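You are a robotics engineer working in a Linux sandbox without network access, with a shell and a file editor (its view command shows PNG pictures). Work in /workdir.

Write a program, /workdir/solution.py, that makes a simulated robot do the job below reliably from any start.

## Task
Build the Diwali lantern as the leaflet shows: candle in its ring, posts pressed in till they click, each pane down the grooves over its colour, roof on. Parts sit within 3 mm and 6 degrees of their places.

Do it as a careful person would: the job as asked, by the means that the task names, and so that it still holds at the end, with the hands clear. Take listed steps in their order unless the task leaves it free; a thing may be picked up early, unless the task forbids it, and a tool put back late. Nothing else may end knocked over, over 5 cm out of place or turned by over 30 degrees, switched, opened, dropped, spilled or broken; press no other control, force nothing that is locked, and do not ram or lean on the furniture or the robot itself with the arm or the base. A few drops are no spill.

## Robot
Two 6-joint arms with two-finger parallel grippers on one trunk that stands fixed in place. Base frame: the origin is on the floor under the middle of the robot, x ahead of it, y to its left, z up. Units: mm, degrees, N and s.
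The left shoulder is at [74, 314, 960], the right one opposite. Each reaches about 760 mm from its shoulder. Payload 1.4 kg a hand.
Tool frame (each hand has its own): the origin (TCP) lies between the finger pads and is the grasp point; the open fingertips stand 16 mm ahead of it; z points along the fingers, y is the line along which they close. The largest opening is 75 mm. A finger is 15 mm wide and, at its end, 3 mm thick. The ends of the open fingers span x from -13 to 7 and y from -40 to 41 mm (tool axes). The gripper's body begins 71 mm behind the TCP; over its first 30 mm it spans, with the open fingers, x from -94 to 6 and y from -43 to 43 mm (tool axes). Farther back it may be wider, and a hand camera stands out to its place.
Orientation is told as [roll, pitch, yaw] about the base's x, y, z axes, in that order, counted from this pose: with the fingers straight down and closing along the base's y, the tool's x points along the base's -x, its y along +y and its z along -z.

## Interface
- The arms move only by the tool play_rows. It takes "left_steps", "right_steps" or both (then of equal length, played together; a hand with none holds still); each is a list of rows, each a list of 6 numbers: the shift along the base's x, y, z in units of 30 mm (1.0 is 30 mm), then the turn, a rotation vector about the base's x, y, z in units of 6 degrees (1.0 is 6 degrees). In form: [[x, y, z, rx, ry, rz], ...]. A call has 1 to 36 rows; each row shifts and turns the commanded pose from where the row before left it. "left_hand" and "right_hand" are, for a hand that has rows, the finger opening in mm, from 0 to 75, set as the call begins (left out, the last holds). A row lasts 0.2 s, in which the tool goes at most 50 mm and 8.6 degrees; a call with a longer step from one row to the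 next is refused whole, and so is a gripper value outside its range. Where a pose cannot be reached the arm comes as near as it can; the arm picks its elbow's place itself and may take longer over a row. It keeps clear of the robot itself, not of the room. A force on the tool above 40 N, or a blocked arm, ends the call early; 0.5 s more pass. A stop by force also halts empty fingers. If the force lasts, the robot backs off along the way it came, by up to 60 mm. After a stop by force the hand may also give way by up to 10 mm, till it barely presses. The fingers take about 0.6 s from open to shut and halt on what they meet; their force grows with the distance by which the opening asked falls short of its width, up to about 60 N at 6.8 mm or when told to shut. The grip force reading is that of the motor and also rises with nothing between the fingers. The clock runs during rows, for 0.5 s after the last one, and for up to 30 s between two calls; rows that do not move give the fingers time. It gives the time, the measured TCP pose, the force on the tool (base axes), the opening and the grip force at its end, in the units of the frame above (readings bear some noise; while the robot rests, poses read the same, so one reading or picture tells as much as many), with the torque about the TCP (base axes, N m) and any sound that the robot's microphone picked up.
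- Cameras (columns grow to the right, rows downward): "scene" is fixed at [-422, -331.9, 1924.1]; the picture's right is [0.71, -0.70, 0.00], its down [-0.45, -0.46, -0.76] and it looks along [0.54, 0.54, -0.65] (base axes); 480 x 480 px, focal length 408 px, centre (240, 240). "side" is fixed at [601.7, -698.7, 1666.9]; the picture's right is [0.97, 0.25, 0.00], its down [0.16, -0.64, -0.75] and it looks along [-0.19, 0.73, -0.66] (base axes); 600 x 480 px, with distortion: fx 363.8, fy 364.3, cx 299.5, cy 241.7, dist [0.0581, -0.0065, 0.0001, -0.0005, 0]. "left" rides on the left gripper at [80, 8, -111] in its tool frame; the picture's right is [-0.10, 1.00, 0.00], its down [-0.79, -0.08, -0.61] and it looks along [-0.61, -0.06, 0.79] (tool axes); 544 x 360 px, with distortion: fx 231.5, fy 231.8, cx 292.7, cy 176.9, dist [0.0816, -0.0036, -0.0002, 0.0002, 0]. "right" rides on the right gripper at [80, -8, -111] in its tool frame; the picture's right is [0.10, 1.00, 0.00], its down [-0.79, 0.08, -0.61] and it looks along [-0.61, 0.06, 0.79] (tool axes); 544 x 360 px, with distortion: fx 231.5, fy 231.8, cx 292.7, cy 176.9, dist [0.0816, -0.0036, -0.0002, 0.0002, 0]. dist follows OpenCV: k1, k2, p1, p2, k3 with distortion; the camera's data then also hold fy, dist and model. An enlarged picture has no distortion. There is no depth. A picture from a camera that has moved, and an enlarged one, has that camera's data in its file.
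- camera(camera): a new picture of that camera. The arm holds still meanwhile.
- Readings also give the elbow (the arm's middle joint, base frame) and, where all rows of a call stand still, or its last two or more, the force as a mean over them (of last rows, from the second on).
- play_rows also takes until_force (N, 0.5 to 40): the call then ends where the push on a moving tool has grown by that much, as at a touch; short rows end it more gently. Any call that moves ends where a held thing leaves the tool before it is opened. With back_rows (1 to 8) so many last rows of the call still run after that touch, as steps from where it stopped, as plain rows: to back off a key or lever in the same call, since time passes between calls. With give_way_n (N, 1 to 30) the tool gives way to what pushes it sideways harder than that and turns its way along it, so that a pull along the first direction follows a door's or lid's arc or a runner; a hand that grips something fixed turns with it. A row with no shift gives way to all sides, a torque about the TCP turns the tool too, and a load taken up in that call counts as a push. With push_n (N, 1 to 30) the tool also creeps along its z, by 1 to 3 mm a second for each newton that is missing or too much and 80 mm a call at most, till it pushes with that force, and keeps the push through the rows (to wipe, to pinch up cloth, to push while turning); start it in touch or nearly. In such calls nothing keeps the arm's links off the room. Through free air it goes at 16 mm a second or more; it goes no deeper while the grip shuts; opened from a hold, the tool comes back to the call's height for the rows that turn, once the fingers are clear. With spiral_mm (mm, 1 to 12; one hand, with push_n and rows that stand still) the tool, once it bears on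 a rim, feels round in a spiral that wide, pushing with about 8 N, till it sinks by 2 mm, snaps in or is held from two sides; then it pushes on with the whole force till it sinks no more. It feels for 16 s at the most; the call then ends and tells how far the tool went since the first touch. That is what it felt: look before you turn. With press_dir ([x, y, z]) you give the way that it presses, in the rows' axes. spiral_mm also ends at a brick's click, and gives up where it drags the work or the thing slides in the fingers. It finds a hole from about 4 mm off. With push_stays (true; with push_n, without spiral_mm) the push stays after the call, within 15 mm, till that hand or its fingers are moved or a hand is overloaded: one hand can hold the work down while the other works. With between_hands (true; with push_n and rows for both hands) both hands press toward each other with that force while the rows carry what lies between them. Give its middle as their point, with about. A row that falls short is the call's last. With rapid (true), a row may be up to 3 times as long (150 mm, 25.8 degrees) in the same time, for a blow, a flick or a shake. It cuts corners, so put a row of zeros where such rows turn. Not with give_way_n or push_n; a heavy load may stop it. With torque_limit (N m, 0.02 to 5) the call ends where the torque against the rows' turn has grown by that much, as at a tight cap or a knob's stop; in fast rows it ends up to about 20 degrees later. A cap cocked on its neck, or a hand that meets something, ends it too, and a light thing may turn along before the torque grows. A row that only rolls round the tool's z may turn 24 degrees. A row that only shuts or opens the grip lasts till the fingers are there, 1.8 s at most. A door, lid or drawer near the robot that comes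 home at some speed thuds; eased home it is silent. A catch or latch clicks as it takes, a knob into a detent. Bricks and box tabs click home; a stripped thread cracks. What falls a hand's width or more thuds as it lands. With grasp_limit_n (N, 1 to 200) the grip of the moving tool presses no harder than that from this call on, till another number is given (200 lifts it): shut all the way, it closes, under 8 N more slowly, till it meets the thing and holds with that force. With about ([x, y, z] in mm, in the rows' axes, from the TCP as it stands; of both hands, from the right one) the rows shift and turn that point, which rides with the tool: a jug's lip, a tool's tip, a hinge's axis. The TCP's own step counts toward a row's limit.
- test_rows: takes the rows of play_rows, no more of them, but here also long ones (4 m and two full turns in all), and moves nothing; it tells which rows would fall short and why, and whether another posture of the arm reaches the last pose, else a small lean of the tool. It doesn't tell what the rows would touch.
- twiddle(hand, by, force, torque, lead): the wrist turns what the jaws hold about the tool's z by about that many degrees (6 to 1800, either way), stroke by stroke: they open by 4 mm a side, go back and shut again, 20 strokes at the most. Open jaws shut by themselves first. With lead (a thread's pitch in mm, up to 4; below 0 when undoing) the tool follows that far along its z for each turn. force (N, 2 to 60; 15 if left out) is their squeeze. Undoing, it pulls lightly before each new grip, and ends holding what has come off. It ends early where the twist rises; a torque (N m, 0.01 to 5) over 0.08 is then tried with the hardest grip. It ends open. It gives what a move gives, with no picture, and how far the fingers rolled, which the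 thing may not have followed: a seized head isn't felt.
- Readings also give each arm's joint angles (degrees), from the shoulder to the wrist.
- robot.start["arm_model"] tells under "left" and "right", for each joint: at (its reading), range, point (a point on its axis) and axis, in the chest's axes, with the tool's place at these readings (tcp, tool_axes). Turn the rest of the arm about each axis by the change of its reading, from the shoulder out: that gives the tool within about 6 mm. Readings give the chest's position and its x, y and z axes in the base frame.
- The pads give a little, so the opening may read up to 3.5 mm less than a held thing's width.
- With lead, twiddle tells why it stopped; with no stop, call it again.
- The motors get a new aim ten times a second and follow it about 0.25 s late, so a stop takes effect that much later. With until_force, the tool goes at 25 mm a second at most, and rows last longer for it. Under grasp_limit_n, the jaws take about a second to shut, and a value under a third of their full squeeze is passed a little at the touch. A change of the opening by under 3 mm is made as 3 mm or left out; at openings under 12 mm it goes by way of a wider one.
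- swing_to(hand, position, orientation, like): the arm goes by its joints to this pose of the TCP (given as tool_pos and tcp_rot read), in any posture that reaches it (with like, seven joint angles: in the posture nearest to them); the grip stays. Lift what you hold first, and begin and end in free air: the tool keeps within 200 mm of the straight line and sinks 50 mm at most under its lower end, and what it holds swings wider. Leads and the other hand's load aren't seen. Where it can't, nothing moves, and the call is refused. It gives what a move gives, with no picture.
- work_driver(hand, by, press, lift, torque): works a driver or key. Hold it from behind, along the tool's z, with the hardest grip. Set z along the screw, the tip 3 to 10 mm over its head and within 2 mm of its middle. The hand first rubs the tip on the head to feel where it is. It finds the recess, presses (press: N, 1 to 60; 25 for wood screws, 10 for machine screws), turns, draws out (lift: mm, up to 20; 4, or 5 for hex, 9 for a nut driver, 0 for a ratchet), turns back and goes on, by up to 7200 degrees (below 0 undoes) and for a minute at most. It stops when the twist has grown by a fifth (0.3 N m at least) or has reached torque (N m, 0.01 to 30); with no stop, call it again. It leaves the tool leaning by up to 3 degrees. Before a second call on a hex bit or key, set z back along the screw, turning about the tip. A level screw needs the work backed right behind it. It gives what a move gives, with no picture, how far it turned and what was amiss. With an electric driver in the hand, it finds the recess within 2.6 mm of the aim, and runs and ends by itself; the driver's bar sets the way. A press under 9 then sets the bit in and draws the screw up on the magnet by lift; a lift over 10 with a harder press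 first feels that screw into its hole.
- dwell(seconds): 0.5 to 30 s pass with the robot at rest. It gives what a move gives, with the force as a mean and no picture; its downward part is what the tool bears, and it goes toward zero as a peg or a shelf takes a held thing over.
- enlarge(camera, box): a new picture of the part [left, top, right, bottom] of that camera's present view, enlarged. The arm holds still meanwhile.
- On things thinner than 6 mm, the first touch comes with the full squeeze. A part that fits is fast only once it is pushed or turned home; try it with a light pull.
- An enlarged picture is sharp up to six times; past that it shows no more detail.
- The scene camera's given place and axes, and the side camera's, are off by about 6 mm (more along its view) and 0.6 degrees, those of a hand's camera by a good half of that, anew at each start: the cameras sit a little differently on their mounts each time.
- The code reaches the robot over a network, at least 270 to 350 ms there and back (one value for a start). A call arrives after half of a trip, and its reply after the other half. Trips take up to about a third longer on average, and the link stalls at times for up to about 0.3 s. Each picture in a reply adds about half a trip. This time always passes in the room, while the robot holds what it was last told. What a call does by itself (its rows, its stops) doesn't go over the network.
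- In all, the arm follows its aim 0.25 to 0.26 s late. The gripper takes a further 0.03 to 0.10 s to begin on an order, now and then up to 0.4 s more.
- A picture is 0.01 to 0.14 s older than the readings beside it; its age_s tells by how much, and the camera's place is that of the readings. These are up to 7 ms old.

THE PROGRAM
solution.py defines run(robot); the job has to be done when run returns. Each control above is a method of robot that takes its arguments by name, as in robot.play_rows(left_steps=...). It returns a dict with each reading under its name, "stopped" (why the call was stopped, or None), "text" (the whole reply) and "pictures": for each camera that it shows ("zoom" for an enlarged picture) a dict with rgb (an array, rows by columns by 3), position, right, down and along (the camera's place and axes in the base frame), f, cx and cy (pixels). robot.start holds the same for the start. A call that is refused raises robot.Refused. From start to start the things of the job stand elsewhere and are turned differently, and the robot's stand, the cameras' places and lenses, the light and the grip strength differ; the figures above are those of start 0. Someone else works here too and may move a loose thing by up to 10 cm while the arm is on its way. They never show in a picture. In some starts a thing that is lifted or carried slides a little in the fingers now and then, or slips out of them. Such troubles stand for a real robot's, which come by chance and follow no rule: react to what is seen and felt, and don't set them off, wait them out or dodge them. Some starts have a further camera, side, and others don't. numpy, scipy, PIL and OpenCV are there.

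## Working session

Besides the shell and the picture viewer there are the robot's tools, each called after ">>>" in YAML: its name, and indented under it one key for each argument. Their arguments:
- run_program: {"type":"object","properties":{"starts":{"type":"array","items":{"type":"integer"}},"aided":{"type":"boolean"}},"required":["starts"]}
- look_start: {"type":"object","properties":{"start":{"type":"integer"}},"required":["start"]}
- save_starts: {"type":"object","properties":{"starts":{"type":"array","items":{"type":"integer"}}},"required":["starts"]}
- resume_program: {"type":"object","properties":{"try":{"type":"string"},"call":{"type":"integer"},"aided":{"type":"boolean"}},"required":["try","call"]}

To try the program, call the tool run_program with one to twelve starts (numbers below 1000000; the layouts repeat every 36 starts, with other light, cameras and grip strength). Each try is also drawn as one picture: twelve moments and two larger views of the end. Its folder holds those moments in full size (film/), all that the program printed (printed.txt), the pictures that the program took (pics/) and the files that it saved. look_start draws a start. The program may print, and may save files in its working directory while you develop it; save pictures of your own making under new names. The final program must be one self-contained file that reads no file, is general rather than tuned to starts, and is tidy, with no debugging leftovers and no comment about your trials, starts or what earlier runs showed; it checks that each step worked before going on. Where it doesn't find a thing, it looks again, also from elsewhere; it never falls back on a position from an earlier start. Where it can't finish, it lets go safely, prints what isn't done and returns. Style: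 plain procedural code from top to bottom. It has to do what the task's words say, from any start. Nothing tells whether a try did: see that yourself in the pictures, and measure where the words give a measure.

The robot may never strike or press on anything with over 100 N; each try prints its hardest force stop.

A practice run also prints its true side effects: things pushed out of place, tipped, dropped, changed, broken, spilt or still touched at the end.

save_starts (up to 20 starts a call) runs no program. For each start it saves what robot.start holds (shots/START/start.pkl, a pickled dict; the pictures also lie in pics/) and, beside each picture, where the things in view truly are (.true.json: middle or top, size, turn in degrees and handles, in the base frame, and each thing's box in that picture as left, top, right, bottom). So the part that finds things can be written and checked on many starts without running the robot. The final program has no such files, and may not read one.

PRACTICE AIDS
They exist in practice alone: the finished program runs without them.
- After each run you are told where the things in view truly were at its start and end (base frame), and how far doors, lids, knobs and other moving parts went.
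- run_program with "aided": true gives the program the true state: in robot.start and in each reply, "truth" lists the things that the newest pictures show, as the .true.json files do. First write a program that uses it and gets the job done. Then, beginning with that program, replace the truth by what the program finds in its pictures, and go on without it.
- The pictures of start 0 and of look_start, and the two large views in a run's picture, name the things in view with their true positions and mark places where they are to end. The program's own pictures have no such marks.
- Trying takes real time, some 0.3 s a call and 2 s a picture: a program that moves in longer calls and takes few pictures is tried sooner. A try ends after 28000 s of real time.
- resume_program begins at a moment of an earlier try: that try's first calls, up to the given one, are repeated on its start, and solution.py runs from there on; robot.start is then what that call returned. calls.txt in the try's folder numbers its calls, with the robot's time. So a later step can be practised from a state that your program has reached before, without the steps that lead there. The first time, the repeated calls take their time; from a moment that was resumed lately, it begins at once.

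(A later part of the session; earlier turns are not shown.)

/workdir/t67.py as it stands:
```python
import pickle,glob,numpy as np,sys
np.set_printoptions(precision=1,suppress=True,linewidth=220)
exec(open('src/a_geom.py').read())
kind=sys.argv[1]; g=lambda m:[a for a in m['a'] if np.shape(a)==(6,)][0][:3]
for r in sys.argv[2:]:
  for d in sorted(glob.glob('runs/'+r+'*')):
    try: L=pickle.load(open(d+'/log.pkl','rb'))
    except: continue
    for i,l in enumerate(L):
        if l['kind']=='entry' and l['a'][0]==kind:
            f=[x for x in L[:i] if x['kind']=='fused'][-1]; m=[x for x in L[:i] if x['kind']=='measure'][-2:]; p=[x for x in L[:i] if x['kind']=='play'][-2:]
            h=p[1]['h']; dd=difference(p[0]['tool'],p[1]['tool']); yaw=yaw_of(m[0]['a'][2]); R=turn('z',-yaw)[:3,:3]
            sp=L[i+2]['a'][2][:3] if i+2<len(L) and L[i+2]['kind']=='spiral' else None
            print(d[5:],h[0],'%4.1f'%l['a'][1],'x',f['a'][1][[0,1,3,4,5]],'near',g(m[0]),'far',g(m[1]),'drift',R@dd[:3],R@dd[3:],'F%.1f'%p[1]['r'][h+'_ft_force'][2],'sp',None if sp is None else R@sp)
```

```bash
cd /workdir && cat t51.py; python show.py 026_start1 measure,fused,entry,frame,held,look 416 445 | cut -c1-200;  python show.py 026_start1 measure,fused,entry,frame,held,look 480 500 | cut -c1-200; python t67.py pane 026
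```

```text
exec(open('devlib.py').read()); exec(src('a_geom.py','b_arm.py','c_vision.py','d_models.py','e_find.py','g_plan.py','z_dbg.py'))
d=sorted(glob.glob('runs/'+sys.argv[1]+'*'))[0]; L,V,truth=load_run(d); M={l['a'][1]:l['a'] for l in L if l['kind']=='measure'}; ims=[]
for i in map(int,sys.argv[2:]):
    v=ready(V[i]); m=M[i]; K=KINDS[m[0]]['model']; s=6
    im=draw(v,[(K,m[2])],s); 
    p,dd=visible(v,BASE,m[3],[(K,m[2])])
    for q in project(v,apply(m[3],p)): cv2.circle(im,tuple(((q+.5)*s-.5).round().astype(int).tolist()),1,(255,0,0),-1)
    uv=project(v,np.vstack([apply(m[3],ring(30,0,12)),apply(m[2],ring(22,45,12))]))*s; a=np.maximum(uv.min(0),0).astype(int); b=uv.max(0).astype(int)
    c=im[a[1]:b[1],a[0]:b[0]]; c=(255*(c/255)**.6).astype(np.uint8); k=750/max(c.shape); ims.append(cv2.resize(c,None,fx=k,fy=k,interpolation=cv2.INTER_AREA))
tile(ims,2)
417 look right 157
418 look left 158
418 held pane 157 P(445.5 98.7 889.9 y41.4 l0.6) P(445.5 98.7 889.8 y40.5 l0.6) 0.63
418 frame 157 P(398.0 59.9 770.5 y41.3 l0.0) P(397.9 63.7 768.7 y40.9 l0.3) 0.64
418 frame 158 P(398.0 59.9 770.5 y41.3 l0.0) P(396.7 65.1 764.1 y41.1 l0.6) 0.61
418 measure pane 157 P(445.5 98.7 889.8 y40.5 l0.6) P(397.9 63.7 768.7 y40.9 l0.3) [ -2.2  -4.4 121.3  -0.7  -0.5  -0.4] [0.6 0.2 0.6 0.3 0.7 0.9]
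418 measure pane 158 P(450.9 101.8 889.6 y40.2 l0.5) P(397.9 63.7 768.7 y40.9 l0.3) [  3.9  -5.6 121.2  -0.5   0.1  -0.7] [10.  10.1 10.  10.  10.  10. ]
418 fused pane [ -2.2  -4.4 121.3  -0.7  -0.5  -0.4] [0.6 0.2 0.6 0.3 0.7 0.9]
420 look right 159
421 look left 160
421 held pane 159 P(444.9 102.5 890.3 y41.0 l0.1) P(444.7 102.4 890.5 y40.9 l0.0) 0.66
421 frame 159 P(397.9 63.7 768.8 y40.9 l0.0) P(398.0 63.5 768.7 y41.0 l0.3) 0.68
421 frame 160 P(397.9 63.7 768.8 y40.9 l0.0) P(396.6 65.0 764.0 y41.1 l0.6) 0.62
421 measure pane 159 P(444.7 102.4 890.5 y40.9 l0.0) P(398.0 63.5 768.7 y41.0 l0.3) [ -0.3  -0.9 122.1  -0.1  -0.2  -0.1] [0.6 0.2 0.6 0.3 0.7 0.9]
421 measure pane 160 P(450.1 105.6 890.2 y40.5 l0.7) P(398.0 63.5 768.7 y41.0 l0.3) [  6.   -2.  121.8  -0.    0.5  -0.4] [10.  10.1 10.  10.  10.  10. ]
421 fused pane [ -0.2  -0.9 122.   -0.1  -0.2  -0.1] [0.6 0.2 0.6 0.3 0.7 0.9]
422 entry pane 10.58 [ -0.4  -0.9 109.6   0.8  -0.6  -0.2]
425 look right 161
426 look left 162
426 held pane 161 P(443.3 105.7 891.6 y41.0 l0.3) P(443.3 105.6 891.9 y40.7 l0.6) 0.65
426 frame 161 P(398.0 63.5 768.7 y41.0 l0.0) P(398.6 63.4 768.5 y40.9 l0.2) 0.65
426 frame 162 P(398.0 63.5 768.7 y41.0 l0.0) P(396.4 64.9 764.2 y41.1 l0.6) 0.62
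426 measure pane 161 P(443.3 105.6 891.9 y40.7 l0.6) P(398.6 63.4 768.5 y40.9 l0.2) [  0.6   3.  123.5  -0.2  -0.7  -0.2] [0.6 0.2 0.6 0.4 0.8 0.9]
426 measure pane 162 P(449.0 109.2 891.3 y40.2 l0.1) P(398.6 63.4 768.5 y40.9 l0.2) [  7.3   2.1 122.9  -0.   -0.1  -0.7] [10.  10.1 10.  10.  10.  10. ]
426 fused pane [  0.6   3.  123.4  -0.2  -0.7  -0.2] [0.6 0.2 0.6 0.4 0.8 0.9]
428 look right 163
429 look left 164
429 held pane 163 P(443.4 102.3 887.2 y40.8 l0.6) P(443.5 102.4 887.0 y41.0 l0.8) 0.68
429 frame 163 P(398.6 63.4 768.5 y40.9 l0.0) P(397.9 63.8 768.6 y40.9 l0.1) 0.63
429 frame 164 P(398.6 63.4 768.5 y40.9 l0.0) P(396.4 64.7 764.2 y41.0 l0.6) 0.61
429 measure pane 163 P(443.5 102.4 887.0 y41.0 l0.8) P(397.9 63.8 768.6 y40.9 l0.1) [ -1.1  -0.5 118.5   0.    0.7   0. ] [0.6 0.2 0.6 0.3 0.7 0.9]
429 measure pane 164 P(448.9 105.6 886.6 y40.6 l1.6) P(397.9 63.8 768.6 y40.9 l0.1) [  5.   -1.7 118.1   0.3   1.4  -0.3] [10.  10.1 10.  10.  10.  10. ]
429 fused pane [ -1.1  -0.5 118.5   0.    0.7   0.1] [0.6 0.2 0.6 0.3 0.7 0.9]
431 look right 165
432 look left 166
432 held pane 165 P(442.6 105.8 889.8 y41.1 l0.3) P(442.4 105.6 889.8 y41.1 l0.3) 0.68
432 frame 165 P(397.9 63.8 768.6 y40.9 l0.0) P(399.1 63.3 769.1 y40.9 l0.2) 0.66
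432 frame 166 P(397.9 63.8 768.6 y40.9 l0.0) P(396.5 64.9 764.3 y41.0 l0.6) 0.63
432 measure pane 165 P(442.4 105.6 889.8 y41.1 l0.3) P(399.1 63.3 769.1 y40.9 l0.2) [ -0.2   4.  120.7   0.1   0.1   0.2] [0.6 0.2 0.6 0.3 0.7 0.9]
432 measure pane 166 P(448.2 108.5 890.4 y40.8 l0.7) P(399.1 63.3 769.1 y40.9 l0.2) [  6.1   2.4 121.2   0.2   0.6  -0.1] [10.  10.1 10.  10.  10.  10. ]
432 fused pane [ -0.1   4.  120.7   0.1   0.1   0.2] [0.6 0.2 0.6 0.3 0.7 0.9]
434 look right 167
435 look left 168
435 held pane 167 P(445.2 101.0 894.2 y40.8 l0.1) P(445.2 100.9 894.4 y40.6 l0.3) 0.65
435 frame 167 P(399.1 63.2 769.2 y40.9 l0.0) P(398.0 63.8 768.9 y40.9 l0.1) 0.66
435 frame 168 P(399.1 63.2 769.2 y40.9 l0.0) P(396.5 64.9 764.2 y41.0 l0.6) 0.61
435 measure pane 167 P(445.2 100.9 894.4 y40.6 l0.3) P(398.0 63.8 768.9 y40.9 l0.1) [ -0.8  -2.6 125.6  -0.1  -0.3  -0.2] [0.7 0.2 0.6 0.4 0.7 0.9]
435 measure pane 168 P(450.8 103.8 895.1 y40.4 l0.5) P(398.0 63.8 768.9 y40.9 l0.1) [  5.2  -4.1 126.4   0.    0.4  -0.4] [10.  10.1 10.  10.  10.  10. ]
435 fused pane [ -0.8  -2.6 125.6  -0.1  -0.3  -0.2] [0.7 0.2 0.6 0.4 0.7 0.9]
437 look right 169
438 look left 170
438 held pane 169 P(444.1 103.7 892.6 y41.0 l0.1) P(444.2 103.8 892.4 y41.1 l0.2) 0.68
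438 frame 169 P(398.0 63.8 768.9 y40.9 l0.0) P(398.3 63.3 768.9 y40.8 l0.1) 0.66
438 frame 170 P(398.0 63.8 768.9 y40.9 l0.0) P(396.9 64.9 764.2 y41.1 l0.6) 0.63
438 measure pane 169 P(444.2 103.8 892.4 y41.1 l0.2) P(398.3 63.3 768.9 y40.8 l0.1) [  0.5   0.7 123.6   0.    0.1   0.2] [0.7 0.2 0.6 0.4 0.7 0.9]
438 measure pane 170 P(449.6 107.2 891.9 y40.8 l0.9) P(398.3 63.3 768.9 y40.8 l0.1) [  6.8  -0.3 123.1   0.2   0.8  -0.1] [10.  10.1 10.  10.  10.  10. ]
438 fused pane [  0.6   0.7 123.5   0.    0.1   0.2] [0.6 0.2 0.6 0.4 0.7 0.9]
439 entry pane 11.11 [  0.1   0.9 110.1   0.7  -0.4   0.2]
442 look right 171
443 look left 172
443 held pane 171 P(446.1 102.5 892.1 y40.7 l0.3) P(445.4 101.9 892.2 y40.9 l0.3) 0.66
443 frame 171 P(398.3 63.3 768.9 y40.8 l0.0) P(398.0 63.9 768.7 y40.8 l0.1) 0.66
443 frame 172 P(398.3 63.3 768.9 y40.8 l0.0) P(396.9 64.8 764.3 y41.1 l0.6) 0.63
443 measure pane 171 P(445.4 101.9 892.2 y40.9 l0.3) P(398.0 63.9 768.7 y40.8 l0.1) [ -0.1  -2.4 123.6   0.2   0.1   0.1] [0.7 0.2 0.6 0.4 0.7 0.9]
443 measure pane 172 P(450.6 105.2 891.8 y40.6 l0.9) P(398.0 63.9 768.7 y40.8 l0.1) [  6.1  -3.2 123.2   0.4   0.8  -0.3] [10.  10.1 10.  10.  10.  10. ]
443 fused pane [ -0.   -2.3 123.6   0.2   0.2   0.1] [0.7 0.2 0.6 0.4 0.7 0.9]
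445 look right 173
481 look right 191
481 held pane 191 P(445.2 105.9 916.9 y40.9 l0.5) P(445.3 105.9 916.9 y41.7 l0.5) 0.70
483 look right 192
484 look left 193
484 held pane 192 P(442.6 104.0 889.7 y41.0 l0.1) P(442.6 104.1 889.7 y40.3 l0.2) 0.70
484 frame 192 P(397.9 63.9 769.0 y41.0 l0.0) P(398.3 63.8 768.9 y41.0 l0.2) 0.62
484 frame 193 P(397.9 63.9 769.0 y41.0 l0.0) P(396.4 63.4 764.8 y40.8 l0.6) 0.62
484 measure pane 192 P(442.6 104.1 889.7 y40.3 l0.2) P(398.3 63.8 768.9 y41.0 l0.2) [ -0.9   1.6 120.9  -0.1  -0.3  -0.8] [0.6 0.2 0.6 0.3 0.7 0.9]
484 measure pane 193 P(441.7 103.2 889.8 y40.3 l0.3) P(398.3 63.8 768.9 y41.0 l0.2) [ -2.2   1.6 121.   -0.1  -0.4  -0.7] [0.7 3.2 3.  1.  0.7 1. ]
484 fused pane [ -1.6   1.6 121.5  -0.1  -0.6  -0.4] [0.4 0.2 0.4 0.3 0.5 0.6]
486 look right 194
487 look left 195
487 held pane 194 P(443.1 102.7 890.5 y40.9 l0.7) P(443.1 102.6 890.3 y41.0 l1.1) 0.69
487 frame 194 P(398.1 64.1 768.7 y40.7 l0.0) P(398.0 63.8 768.8 y40.9 l0.1) 0.68
487 frame 195 P(398.1 64.1 768.7 y40.7 l0.0) P(396.6 63.3 764.9 y40.8 l0.5) 0.62
487 measure pane 194 P(443.1 102.6 890.3 y41.0 l1.1) P(398.0 63.8 768.8 y40.9 l0.1) [ -1.3   0.1 121.5  -0.1   1.    0.1] [0.6 0.2 0.6 0.3 0.7 0.9]
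487 measure pane 195 P(442.4 101.8 890.3 y41.0 l1.3) P(398.0 63.8 768.8 y40.9 l0.1) [ -2.3  -0.  121.6  -0.1   1.2   0.1] [0.7 3.2 3.  1.  0.7 1. ]
487 fused pane [ -1.8   0.  122.   -0.1   0.9   0.3] [0.4 0.2 0.4 0.3 0.5 0.6]
489 look right 196
490 look left 197
490 held pane 196 P(445.3 104.3 889.3 y40.4 l0.2) P(445.3 104.2 889.6 y40.3 l0.7) 0.66
490 frame 196 P(398.1 64.2 768.5 y40.6 l0.0) P(398.2 63.6 769.0 y40.9 l0.1) 0.66
490 frame 197 P(398.1 64.2 768.5 y40.6 l0.0) P(396.7 63.4 764.8 y40.8 l0.5) 0.62
490 measure pane 196 P(445.3 104.2 889.6 y40.3 l0.7) P(398.2 63.6 769.0 y40.9 l0.1) [  1.4  -0.1 120.6  -0.1  -0.7  -0.6] [0.6 0.2 0.6 0.4 0.7 0.9]
490 measure pane 197 P(444.4 103.9 888.9 y40.4 l0.7) P(398.2 63.6 769.0 y40.9 l0.1) [  0.6   0.3 119.9  -0.2  -0.8  -0.5] [0.7 2.8 1.8 1.  0.6 1. ]
490 fused pane [  1.1  -0.1 120.8  -0.1  -0.9  -0.2] [0.4 0.2 0.4 0.3 0.4 0.6]
492 look right 198
493 look left 199
493 held pane 198 P(444.1 102.5 888.9 y40.5 l0.5) P(444.1 102.6 888.7 y40.5 l0.7) 0.69
493 frame 198 P(397.8 63.8 769.1 y40.5 l0.0) P(398.3 64.1 768.9 y40.9 l0.1) 0.64
493 frame 199 P(397.8 63.8 769.1 y40.5 l0.0) P(396.4 63.7 764.6 y40.9 l0.6) 0.62
493 measure pane 198 P(444.1 102.6 888.7 y40.5 l0.7) P(398.3 64.1 768.9 y40.9 l0.1) [ -0.7  -0.7 119.7  -0.1   0.8  -0.4] [0.6 0.2 0.6 0.3 0.7 0.9]
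493 measure pane 199 P(443.0 102.1 888.1 y40.6 l0.6) P(398.3 64.1 768.9 y40.9 l0.1) [ -1.9  -0.3 119.1  -0.1   0.7  -0.3] [0.7 2.8 1.8 1.  0.6 1. ]
493 fused pane [ -1.2  -0.7 120.1  -0.1   0.4   0. ] [0.4 0.2 0.4 0.3 0.4 0.6]
495 look right 200
496 look left 201
496 held pane 200 P(443.5 105.0 892.5 y40.6 l0.3) P(443.4 104.9 892.7 y40.7 l0.3) 0.69
496 frame 200 P(397.8 64.3 769.0 y40.4 l0.0) P(397.8 64.0 769.1 y40.9 l0.1) 0.69
496 frame 201 P(397.8 64.3 769.0 y40.4 l0.0) P(396.5 63.7 764.5 y40.8 l0.6) 0.61
496 measure pane 200 P(443.4 104.9 892.7 y40.7 l0.3) P(397.8 64.0 769.1 y40.9 l0.1) [  0.4   1.3 123.7   0.2  -0.2  -0.1] [0.6 0.2 0.6 0.4 0.7 0.9]
496 measure pane 201 P(442.3 104.5 891.8 y40.8 l0.2) P(397.8 64.0 769.1 y40.9 l0.1) [ -0.7   1.7 122.9   0.1  -0.2  -0.1] [0.7 2.9 1.8 1.  0.6 1. ]
496 fused pane [ -0.    1.3 123.9   0.2  -0.5   0.3] [0.4 0.2 0.4 0.3 0.4 0.6]
497 entry pane 9.83 [ -1.5  -0.6 108.8   0.9  -0.9   0.2]
500 look right 202
026_start1 l -0.0 x [ 0.6 -0.1  0.3  0.2  0.3] near [  0.6  -0.1 122. ] far [ -2.3  -0.7 121.3] drift [ -0.3   0.3 -23. ] [ 0.   0.1 -0.1] F0.3 sp None
026_start1 r -0.4 x [-0.4  0.8  0.1  0.1  0.1] near [ -0.3   0.8 119.7] far [ -0.5   0.9 119.8] drift [  1.   -0.  -21.2] [-0.2 -0.3  0. ] F0.7 sp None
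026_start1 r  3.6 x [ 0.7 -0.7 -0.3  0.1  0. ] near [  0.8  -0.9 119.7] far [  0.6  -0.4 119.3] drift [ -0.5   0.1 -16.9] [ 0.3 -0.2 -0.4] F2.2 sp None
026_start1 r -1.1 x [ 0.6  0.4  0.2  0.3 -0.2] near [  0.4   0.3 119.5] far [  0.5   0.5 119.3] drift [ -0.2  -0.  -21.5] [-0.1 -0.1  0. ] F0.5 sp None
026_start1 r -1.0 x [ 1.1 -0.2  0.1 -0.  -0.1] near [  1.4  -0.2 123.4] far [  0.9  -0.1 123.6] drift [ -0.7   0.3 -25.5] [-0.1  0.1 -0.2] F0.8 sp None
026_start1 r 10.6 x [-0.2 -0.9 -0.1 -0.2 -0.1] near [ -0.3  -0.9 122.1] far [  6.   -2.  121.8] drift [ -0.8   0.7 -12.4] [ 0.3 -0.8 -0.1] F4.4 sp None
026_start1 r 11.1 x [0.5 0.7 0.  0.1 0.2] near [  0.5   0.6 123.6] far [  6.8  -0.3 123.1] drift [ -0.2   0.1 -13.4] [ 0.2 -0.9 -0.1] F3.6 sp None
026_start1 r 12.4 x [ 0.6  1.1  0.  -0.1 -0.1] near [  0.6   1.1 122.5] far [  7.    0.2 121.8] drift [  0.2   1.6 -11.1] [ 0.1 -0.9  0.2] F4.4 sp None
026_start1 r  9.2 x [ 0.1 -0.3 -0.  -0.1 -0.6] near [  0.1  -0.3 121.6] far [  5.8  -1.5 121.5] drift [ -1.3   0.7 -13.3] [ 0.1 -1.  -0. ] F1.6 sp None
026_start1 r  9.8 x [-0.   1.3  0.2 -0.5  0.3] near [  0.4   1.3 123.7] far [ -0.7   1.7 122.9] drift [ -1.5  -0.2 -15. ] [-0.  -0.8 -0.1] F2.3 sp None
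026_start1 r 12.4 x [-0.   0.9 -0.   0.5  0.3] near [  0.2   0.9 121.2] far [ -0.6   1.2 120.6] drift [ -0.6   0.6 -10. ] [ 0.1 -1.5 -0. ] F4.7 sp None
026_start1 r 12.8 x [ 0.2  1.4 -0.4 -0.3 -0.4] near [  0.4   1.3 120.3] far [ -0.4   1.8 119.6] drift [ 0.8  0.3 -8.6] [ 0.4 -1.   0. ] F3.7 sp None
026_start1 r 12.3 x [-0.1 -0.   0.2 -0.4  0.2] near [  0.3   0.  117.4] far [ -0.8   0.2 116.9] drift [-1.   1.4 -6.3] [ 0.1 -1.   0.1] F3.1 sp None
026_start1 r  9.6 x [-0.5 -0.7  0.  -0.3 -0.2] near [ -0.1  -0.7 120.1] far [ -1.3  -0.3 119.3] drift [ -1.    0.7 -11.8] [ 0.  -0.6 -0.2] F1.1 sp None
026_start1 r 10.3 x [-0.7 -0.8  0.3 -0.4  0.1] near [ -0.2  -0.8 118.1] far [ -1.4  -0.6 117.8] drift [-0.7  0.5 -9.1] [ 0.1 -0.7 -0.2] F2.9 sp None
026_start1 r 11.5 x [-0.7  0.8  0.1  0.1 -0. ] near [ -0.1   0.8 121.2] far [ -1.5   1.1 120.7] drift [ -0.5   0.2 -11.1] [ 0.1 -1.1 -0.1] F4.6 sp None
026_start1 r 10.8 x [-0.2 -1.5  0.2 -0.2  0.2] near [  0.2  -1.4 120.1] far [ -0.7  -1.2 119.7] drift [ -0.7   0.9 -10.6] [ 0.  -0.6  0.2] F3.3 sp None
026_start1 r  9.7 x [ 0.6  0.1 -0.1  0.2 -0.1] near [  1.2   0.1 120.5] far [ -0.1   0.5 119.7] drift [ -2.1   0.7 -12.1] [ 0.  -0.6 -0.1] F3.5 sp None
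026_start1 r 11.5 x [-0.6  0.2 -0.3 -0.2  0.4] near [ -0.    0.2 120.2] far [ -1.3   0.5 119.6] drift [ -0.8   0.7 -10. ] [ 0.3 -0.9 -0.1] F4.1 sp None
026_start1 r 11.6 x [-1.1  0.5  0.2 -0.1  0.2] near [ -0.4   0.6 119.9] far [ -1.9   0.8 119.4] drift [-0.1  0.1 -9.7] [ 0.  -1.  -0.1] F4.6 sp None
026_start1 r 12.4 x [ 0.7 -1.7 -0.1  0.  -0. ] near [  1.2  -1.7 120.4] far [  0.2  -1.7 120.3] drift [-0.6  2.2 -9.3] [ 0.5 -1.2  0.3] F3.6 sp None
026_start1 r  9.8 x [-0.2 -0.3 -0.  -0.2  0.1] near [  0.3  -0.3 123.3] far [ -0.6  -0.1 123. ] drift [ -1.3   0.6 -14.8] [ 0.1 -0.5 -0. ] F3.1 sp None
026_start1 r  9.1 x [-0.1 -1.  -0.1 -0.7 -0.3] near [  0.2  -1.  121.2] far [ -0.8  -0.6 120.4] drift [ -0.8   0.8 -13.2] [ 0.3 -0.6 -0.1] F2.1 sp None
026_start1 r  9.8 x [-0.2 -0.4  0.  -0.2  0. ] near [  0.2  -0.4 120.1] far [ -0.9   0.1 119.3] drift [ -0.5   1.  -11.5] [ 0.1 -0.5 -0.2] F3.1 sp None
026_start1 r 11.8 x [ 0.2  0.9 -0.2 -0.6  0.1] near [  0.7   0.9 124.7] far [ -0.5   1.3 123.8] drift [ -1.5   0.2 -14.1] [ 0.1 -1.1 -0.2] F5.1 sp None
026_start1 r  9.7 x [-0.  -1.2 -0.1 -0.3 -0.1] near [  0.7  -1.1 121.4] far [ -0.8  -1.  121. ] drift [ -0.9   1.2 -13.2] [ 0.2 -0.4 -0.1] F2.5 sp None
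026_start1 r 11.8 x [-0.4  0.6 -0.2 -0.3 -0.1] near [  0.3   0.6 122.1] far [ -1.    0.8 121.6] drift [ -0.7  -0.5 -11.7] [ 0.3 -0.8 -0. ] F3.1 sp None
026_start1 r 10.2 x [ 0.4 -0.2 -0.  -0.1  0.7] near [  0.8  -0.2 122. ] far [ -0.   -0.  121.6] drift [ -1.5   0.2 -13.2] [ 0.  -0.5 -0.2] F2.5 sp None
026_start1 r  9.7 x [-0.2 -0.3 -0.2 -0.1 -0. ] near [ -0.1  -0.4 119. ] far [ -0.6  -0.  118.5] drift [ -0.    0.8 -10.4] [ 0.3 -0.3 -0.2] F3.2 sp None
026_start2 r -2.8 x [-0.3  0.9 -0.2 -0.1 -0.1] near [ -0.1   0.9 122. ] far [ -0.4   0.4 122. ] drift [ -0.4  -0.4 -26.1] [ 0.1 -0.  -0.1] F0.8 sp None
026_start2 r  3.1 x [ 0.   1.7  0.2  0.  -0.1] near [  0.1   1.7 118.2] far [  0.1   1.6 118.3] drift [  0.7  -1.3 -16.2] [-0.1  0.  -0. ] F0.1 sp None
026_start2 r  1.4 x [-0.   0.9  0.2 -0.2  0.9] near [ -0.2   0.9 123.2] far [ -0.4   0.5 122.6] drift [  0.1   0.2 -22.4] [-0.1  0.  -0.1] F1.5 sp None
026_start2 r -0.2 x [ 0.7 -0.2 -0.1  0.1  0. ] near [  0.7  -0.3 121. ] far [  0.5  -0.2 120.8] drift [  0.3   0.5 -22.2] [0.1 0.1 0. ] F1.2 sp None
026_start2 r  2.6 x [ 0.4 -0.6 -0.1  0.2  0. ] near [  0.5  -0.6 120.2] far [  0.2  -0.3 120.1] drift [ -0.2   1.5 -18.5] [ 0.1 -0.1  0. ] F0.8 sp None
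026_start2 r -0.8 x [ 0.1  1.   0.1 -0.1  0.1] near [  0.1   0.9 121. ] far [  0.3   1.4 121. ] drift [  0.   -0.1 -22.8] [-0.2  0.2 -0.1] F0.4 sp None
026_start5 r -1.0 x [ 0.5  0.  -0.2 -0.2 -0.3] near [  0.7   0.  119.5] far [ -0.5   0.6 120.3] drift [  0.3   0.5 -21.7] [-0.3  0.  -0.1] F-0.5 sp None
026_start5 r -1.1 x [ 0.3 -0.9 -0.3 -0.  -0.2] near [  0.3  -0.9 122.5] far [  0.2  -0.9 122.3] drift [  0.2   1.  -24.5] [0.3 0.  0. ] F0.2 sp None
026_start5 r  0.3 x [-0.5  0.3 -0.1  0.2 -0.2] near [ -0.1   0.2 119.7] far [ -1.1   0.4 119.9] drift [  0.7   0.1 -20.8] [0.1 0.1 0.1] F1.3 sp None
026_start5 r  0.1 x [ 0.2 -0.9  0.  -0.1  0. ] near [  0.2  -0.9 119.3] far [  0.4  -0.9 119.3] drift [  0.2   1.  -20.2] [ 0.2 -0.   0.1] F1.2 sp None
026_start5 r  2.0 x [ 0.8 -0.1 -0.1  0.  -0. ] near [  1.   -0.1 116.9] far [  1.2  -0.4 117.3] drift [  0.6  -0.8 -16.2] [-0.1  0.1 -0.2] F-1.2 sp None
026_start5 r  0.9 x [-0.3 -1.1 -0.1  0.1 -0.1] near [ -0.7  -1.1 119.3] far [ -0.2  -1.2 118.9] drift [  1.   -0.4 -19. ] [ 0.1  0.1 -0.1] F1.6 sp None
026_start9 r  1.4 x [ 0.2  0.5  0.5 -0.1  0.2] near [  0.3   0.5 122.3] far [  0.    0.7 122.4] drift [ -0.3   0.3 -21.9] [-0.1  0.1 -0. ] F0.7 sp None
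026_start9 r  2.7 x [ 0.4  0.9  0.1  0.3 -0.1] near [  0.5   0.9 119.6] far [  0.2   0.9 119.5] drift [  0.1  -0.3 -17.9] [0.  0.1 0. ] F0.9 sp None
026_start9 r  0.1 x [ 0.4  0.6  0.1  0.3 -0.2] near [  0.5   0.6 121.4] far [  0.2   0.5 121.6] drift [ -0.8   0.4 -22.6] [-0.  0. -0.] F0.9 sp None
026_start9 r -1.9 x [ 0.4  0.3 -0.1  0.3  0. ] near [  0.6   0.2 119.1] far [  0.1   0.3 119.2] drift [  0.4  -0.3 -22.3] [0.3 0.3 0. ] F1.0 sp None
026_start9 r  1.1 x [ 0.3  1.6  0.6 -0.1  0.1] near [  0.4   1.6 121.5] far [  0.3   1.5 121.6] drift [ -0.5  -0.3 -21.6] [-0.4  0.1 -0.1] F0.9 sp None
026_start9 r 13.4 x [-0.3  0.6  0.  -0.1 -0.1] near [ -0.2   0.6 122.9] far [ -0.1   1.  123.2] drift [ -2.5   0.1 -10.5] [ 0.1 -0.7 -0.1] F6.3 sp None
026_start9 r -1.7 x [ 0.3  0.1 -0.6 -0.1  0.2] near [  0.1   0.1 117.1] far [  0.5   0.1 116.8] drift [ -0.    0.2 -19.5] [-0.2  0.4 -0.1] F0.6 sp None
```

```bash
cd /workdir; ls; wc -l src/*.py; cat src/a_geom.py src/b_arm.py
```

```text
basefit.py
dev.py
devlib.py
kin.py
lay.py
lib0.py
lib1.py
lib2.py
mk.sh
mont.py
p1.py
p2.py
p3.py
p4.py
p5.py
pics
probe_hand.py
probe_pics.py
runs
shots
show.py
solution.py
src
src_old1
start0
sub.py
t1.py
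t10.py
t11.py
t12.py
t13.py
t14.py
t15.py
t16.py
t17.py
t18.py
t19.py
t2.py
t20.py
t21.py
t22.py
t23.py
t24.py
t25.py
t26.py
t27.py
t28.py
t29.py
t3.py
t30.py
t31.py
t32.py
t33.py
t34.py
t4.py
t40.py
t41.py
t42.py
t43.py
t44.py
t45.py
t46.py
t47.py
t48.py
t49.py
t5.py
t50.py
t51.py
t52.py
t53.py
t54.py
t55.py
t56.py
t57.py
t58.py
t6.py
t60.py
t61.py
t62.py
t63.py
t64.py
t65.py
t66.py
t67.py
t7.py
t8.py
t9.py
v
   76 src/a_geom.py
  169 src/b_arm.py
  196 src/c_vision.py
   98 src/d_models.py
  176 src/e_find.py
   44 src/f_calib.py
  145 src/g_plan.py
  315 src/h_handle.py
  167 src/i_survey.py
  101 src/j_job.py
   16 src/z_dbg.py
 1503 total
"""Builds the Diwali lantern: candle, six posts, six panes, roof.

Lengths are in mm and angles in degrees. A pose is a 4 x 4 matrix. Parts are measured by
fitting their edges to the hand cameras' pictures, always beside the place they go to.
"""
import functools
import itertools

import cv2
import numpy as np
from scipy.optimize import least_squares
from scipy.spatial import ConvexHull
from scipy.spatial.transform import Rotation
from scipy.special import ndtr

inv = np.linalg.inv
norm = np.linalg.norm


# ---------------------------------------------------------------- poses

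def shift(x, y, z):
    T = np.eye(4)
    T[:3, 3] = x, y, z
    return T


def turn(axis, angle):
    i, j = {"x": (1, 2), "y": (2, 0), "z": (0, 1)}[axis]
    T = np.eye(4)
    T[i, i] = T[j, j] = np.cos(np.radians(angle))
    T[j, i] = np.sin(np.radians(angle))
    T[i, j] = -T[j, i]
    return T


def pose_of(x):
    """Pose(s) from [shift, rotation vector]."""
    x = np.asarray(x, float)
    T = np.zeros(x.shape[:-1] + (4, 4))
    T[..., :3, :3] = Rotation.from_rotvec(x[..., 3:], degrees=True).as_matrix()
    T[..., :3, 3] = x[..., :3]
    T[..., 3, 3] = 1
    return T


def difference(A, B):
    """The shift and the turn, in base axes, that take pose A to pose B."""
    spin = Rotation.from_matrix(B[:3, :3] @ A[:3, :3].T).as_rotvec(degrees=True)
    return np.r_[B[:3, 3] - A[:3, 3], spin]


def apply(T, points):
    return np.asarray(points, float) @ T[:3, :3].T + T[:3, 3]


def yaw_of(T):
    return np.degrees(np.arctan2(T[1, 0], T[0, 0]))


def lean_of(T):
    return np.degrees(np.arccos(np.clip(T[2, 2], -1, 1)))


def standing(x, y, z, yaw=0):
    return shift(x, y, z) @ turn("z", yaw)


def level(T):
    return standing(*T[:3, 3], yaw_of(T))


def wrap(angle, period=360):
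    return (angle + period / 2) % period - period / 2


# ---------------------------------------------------------------- arms

HANDS = {"left": 1, "right": -1}
OTHER = {"left": "right", "right": "left"}
DOWN = np.diag([-1.0, 1, -1, 1])
STIFFNESS = np.array([1.3, 1.3, 1.3, 0.24, 0.2, 0.2])       # N m per degree
FRICTION = np.array([0.2, 0.55, 0.35, 0.25, 0.25, 0.25])    # degrees by which a moving joint trails
RUN_UP = np.array([1.1, 1.8, 1.6, 1.4, 1.4, 1.4])           # degrees that surely take up friction and play
ARMS = {}


def forward(hand, q):
    return (shift(60, 300 * HANDS[hand], 960) @ turn("z", q[0]) @ shift(20, 0, 0) @ turn("y", q[1])
            @ shift(0, 0, 264) @ turn("y", q[2]) @ shift(245, 0, 60) @ turn("y", q[3]) @ shift(74, 0, 0)
            @ turn("z", q[4]) @ turn("x", q[5]) @ shift(166.3, 0, -44) @ turn("y", 90))


def inverse(hand, T):
    """Heading, shoulder, elbow, wrist pitch, yaw and roll; out of reach, the arm comes out stretched."""
    wrist = apply(T, [-44, 0, -166.3]) - [60, 300 * HANDS[hand], 960]
    heading = np.degrees(np.arctan2(wrist[1], wrist[0]))
    M = turn("z", -heading) @ T @ turn("y", -90)
    pitch, yaw = np.degrees([np.arctan2(-M[2, 0], M[0, 0]), np.arcsin(np.clip(M[1, 0], -1, 1))])
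    N = turn("z", -yaw) @ turn("y", -pitch) @ M
    x = np.hypot(wrist[0], wrist[1]) - 20 - 74 * np.cos(np.radians(pitch))
    z = wrist[2] + 74 * np.sin(np.radians(pitch))
    span = np.hypot(x, z)
    shoulder = np.arctan2(x, z) - np.arccos(np.clip((264 ** 2 + span ** 2 - 245 ** 2 - 60 ** 2) / (528 * span), -1, 1))
    forearm = np.degrees(np.arctan2(264 * np.cos(shoulder) - z, x - 264 * np.sin(shoulder)) + np.arctan2(60, 245))
    shoulder = np.degrees(shoulder)
    return np.array([heading, shoulder, forearm - shoulder, pitch - forearm, yaw, np.degrees(np.arctan2(N[2, 1], N[1, 1]))])


def joints_for(hand, T):
    return inverse(hand, T) - ARMS[hand]["offset"]


def margin(hand, T):
    """How many degrees the joints keep from the ends of their usable ranges at this pose."""
    q = joints_for(hand, T)
    return min((inverse(hand, T)[2] + 62) / 2, (q[2] + 62) / 2, 50 - q[2], q[1] + 40, *([84, 80, 110] - abs(q[3:])))


def tool(hand):
    return forward(hand, ARMS[hand]["q"] + ARMS[hand]["offset"])


def pointing(heading, tilt):
    """Fingers down, turned to a heading and tilted out along it."""
    return turn("z", heading) @ turn("y", -tilt) @ DOWN


def bearing(hand, point):
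    return np.degrees(np.arctan2(point[1] - 300 * HANDS[hand], point[0] - 60))


def pose_in(reply, hand):
    T = shift(*reply[hand + "_tool_pos"])
    T[:3, :3] = Rotation.from_euler("xyz", reply[hand + "_tcp_rot"], degrees=True).as_matrix()
    return T @ DOWN


def take_readings(reply):
    for hand, arm in ARMS.items():
        arm["q"] = inverse(hand, pose_in(reply, hand))
        arm["width"] = reply[hand + "_grip_width"]


def wake(robot):
    for hand, side in HANDS.items():
        mount = shift(80.5, 7.9 * side, -110.6) @ turn("z", 90 + 5.6 * side) @ turn("x", -37.74)
        ARMS[hand] = {"command": pose_in(robot.start, hand), "offset": np.zeros(6), "bias": np.zeros(6),
                      "sense": np.zeros(6), "mount": mount, "white": np.ones(3), "load": None, "heard": ""}
    take_readings(robot.start)


def play(robot, hand, commands, stride=35, **options):
    """Sends the arm through these commanded poses. Returns why it stopped short, or None."""
    arm = ARMS[hand]
    rows, poses = [], [arm["command"]]
    for T in commands:
        start, move = poses[-1], difference(poses[-1], T)
        count = int(np.ceil(max(norm(move[:3]) / stride, norm(move[3:]) / 7, 1e-3)))
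        for k in range(1, count + 1):
            rows.append((move / count / [30, 30, 30, 6, 6, 6]).tolist())
            poses.append(shift(*start[:3, 3]) @ pose_of(move * k / count) @ shift(*-start[:3, 3]) @ start)
    for k in range(0, len(rows), 36):
        reply = robot.play_rows(**{hand + "_steps": rows[k:k + 36]}, **options)
        take_readings(reply)
        stopped = reply["stopped"] or ("out of reach" if "out of reach" in reply["text"] else None)
        arm["command"] = pose_in(reply, hand) if stopped else poses[min(k + 36, len(rows))]
        arm["heard"] += "".join(line for line in reply["text"].splitlines() if line.startswith("heard"))
        dbg("play", hand, reply)  #DBG
        if stopped:
            return stopped
    return None


def glide(robot, hand, path, stride=35, push=0, steady=False, **options):
    """Follows a path of joint angles, leading each joint by its friction; push is a downward force.

    If steady, the joints start out with just the lead that they have now."""
    arm = ARMS[hand]
    last, commands = arm["q"], []
    bias = inverse(hand, arm["command"]) - last - arm["sense"] * FRICTION if steady else arm["bias"]
    for q in path:
        arm["sense"] = np.where(abs(q - last) > 0.15, np.sign(q - last), arm["sense"])
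        last = np.where(abs(q - last) > 0.15, q, last)
        lead = bias + arm["sense"] * FRICTION
        if push:
            rise = [forward(hand, q + d)[2, 3] - forward(hand, q)[2, 3] for d in 0.01 * np.eye(6)]
            lead = lead - push * np.degrees(rise) / 10 / STIFFNESS
        commands.append(forward(hand, q + lead))
    return play(robot, hand, commands, stride, **options)


def between(hand, A, B, stride):
    """Poses on the way from A to B, which runs round the arm's foot as far as their bearings differ."""
    foot = shift(60, 300 * HANDS[hand], 0)
    a, b = bearing(hand, A[:3, 3]), bearing(hand, B[:3, 3])
    whole = difference(A, B)
    count = int(np.ceil(max(norm(whole[:3]) / stride, norm(whole[3:]) / 6, 1e-3)))
    A, B = turn("z", -a) @ inv(foot) @ A, turn("z", -b) @ inv(foot) @ B
    move, at = difference(A, B), shift(*A[:3, 3])
    return [foot @ turn("z", a + (b - a) * s) @ at @ pose_of(move * s) @ inv(at) @ A for s in np.arange(1, count + 1) / count]


def move(robot, hand, poses, stride=30, **options):
    """Moves through these poses, with a short halt at each corner."""
    path, last = [], tool(hand)
    for T in poses:
        path += path[-1:] + [joints_for(hand, P) for P in between(hand, last, T, stride)]
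        last = T
    return glide(robot, hand, path, 45, **options)


def land(robot, hand, T, drop=12, free=True, **options):
    """Comes straight down on T by drop, after a run-up that moves each joint the same way every time.

    In free air, what the arm misses by teaches it how far to lead its joints."""
    arm = ARMS[hand]
    goal = joints_for(hand, T)
    fall = goal - joints_for(hand, shift(0, 0, drop) @ T)
    still = abs(fall) < np.minimum(1.0, 12 / drop)
    fall[still] = 0
    top = goal - fall * (1 + 10 / drop) - still * RUN_UP
    count = int(np.ceil(drop / 7))
    path = [top, top, (top + goal - fall) / 2] + [goal - fall * (1 - k / count) for k in range(count + 1)] + [goal]
    stopped = glide(robot, hand, path, 25, **options)
    dbg("land", hand, drop, free, difference(T, tool(hand)), arm["q"] - goal, arm["bias"].copy(), still * 1, goal, fall)  #DBG
    miss = difference(T, tool(hand))
    if free and not stopped and (miss[2] > 9 or norm(miss[:2]) > 11):
        return "the hand met something"
    if free and not stopped:
        aside = joints_for(hand, shift(0, 0, miss[2]) @ T) - arm["q"]
        arm["bias"] += np.clip(0.45 * aside + 0.15 * (goal - arm["q"]), -0.5, 0.5)
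    return stopped


def sink(robot, hand, depth, stride=5):
    """Goes on straight down from where a landing has come to rest."""
    depths = np.linspace(0, depth, int(np.ceil(depth / stride)) + 1)[1:]
    return glide(robot, hand, [joints_for(hand, shift(0, 0, -d) @ tool(hand)) for d in depths], 25, steady=True)


def set_fingers(robot, hand, opening, **options):
    play(robot, hand, [ARMS[hand]["command"]] * 5, **{hand + "_hand": opening}, **options)
```

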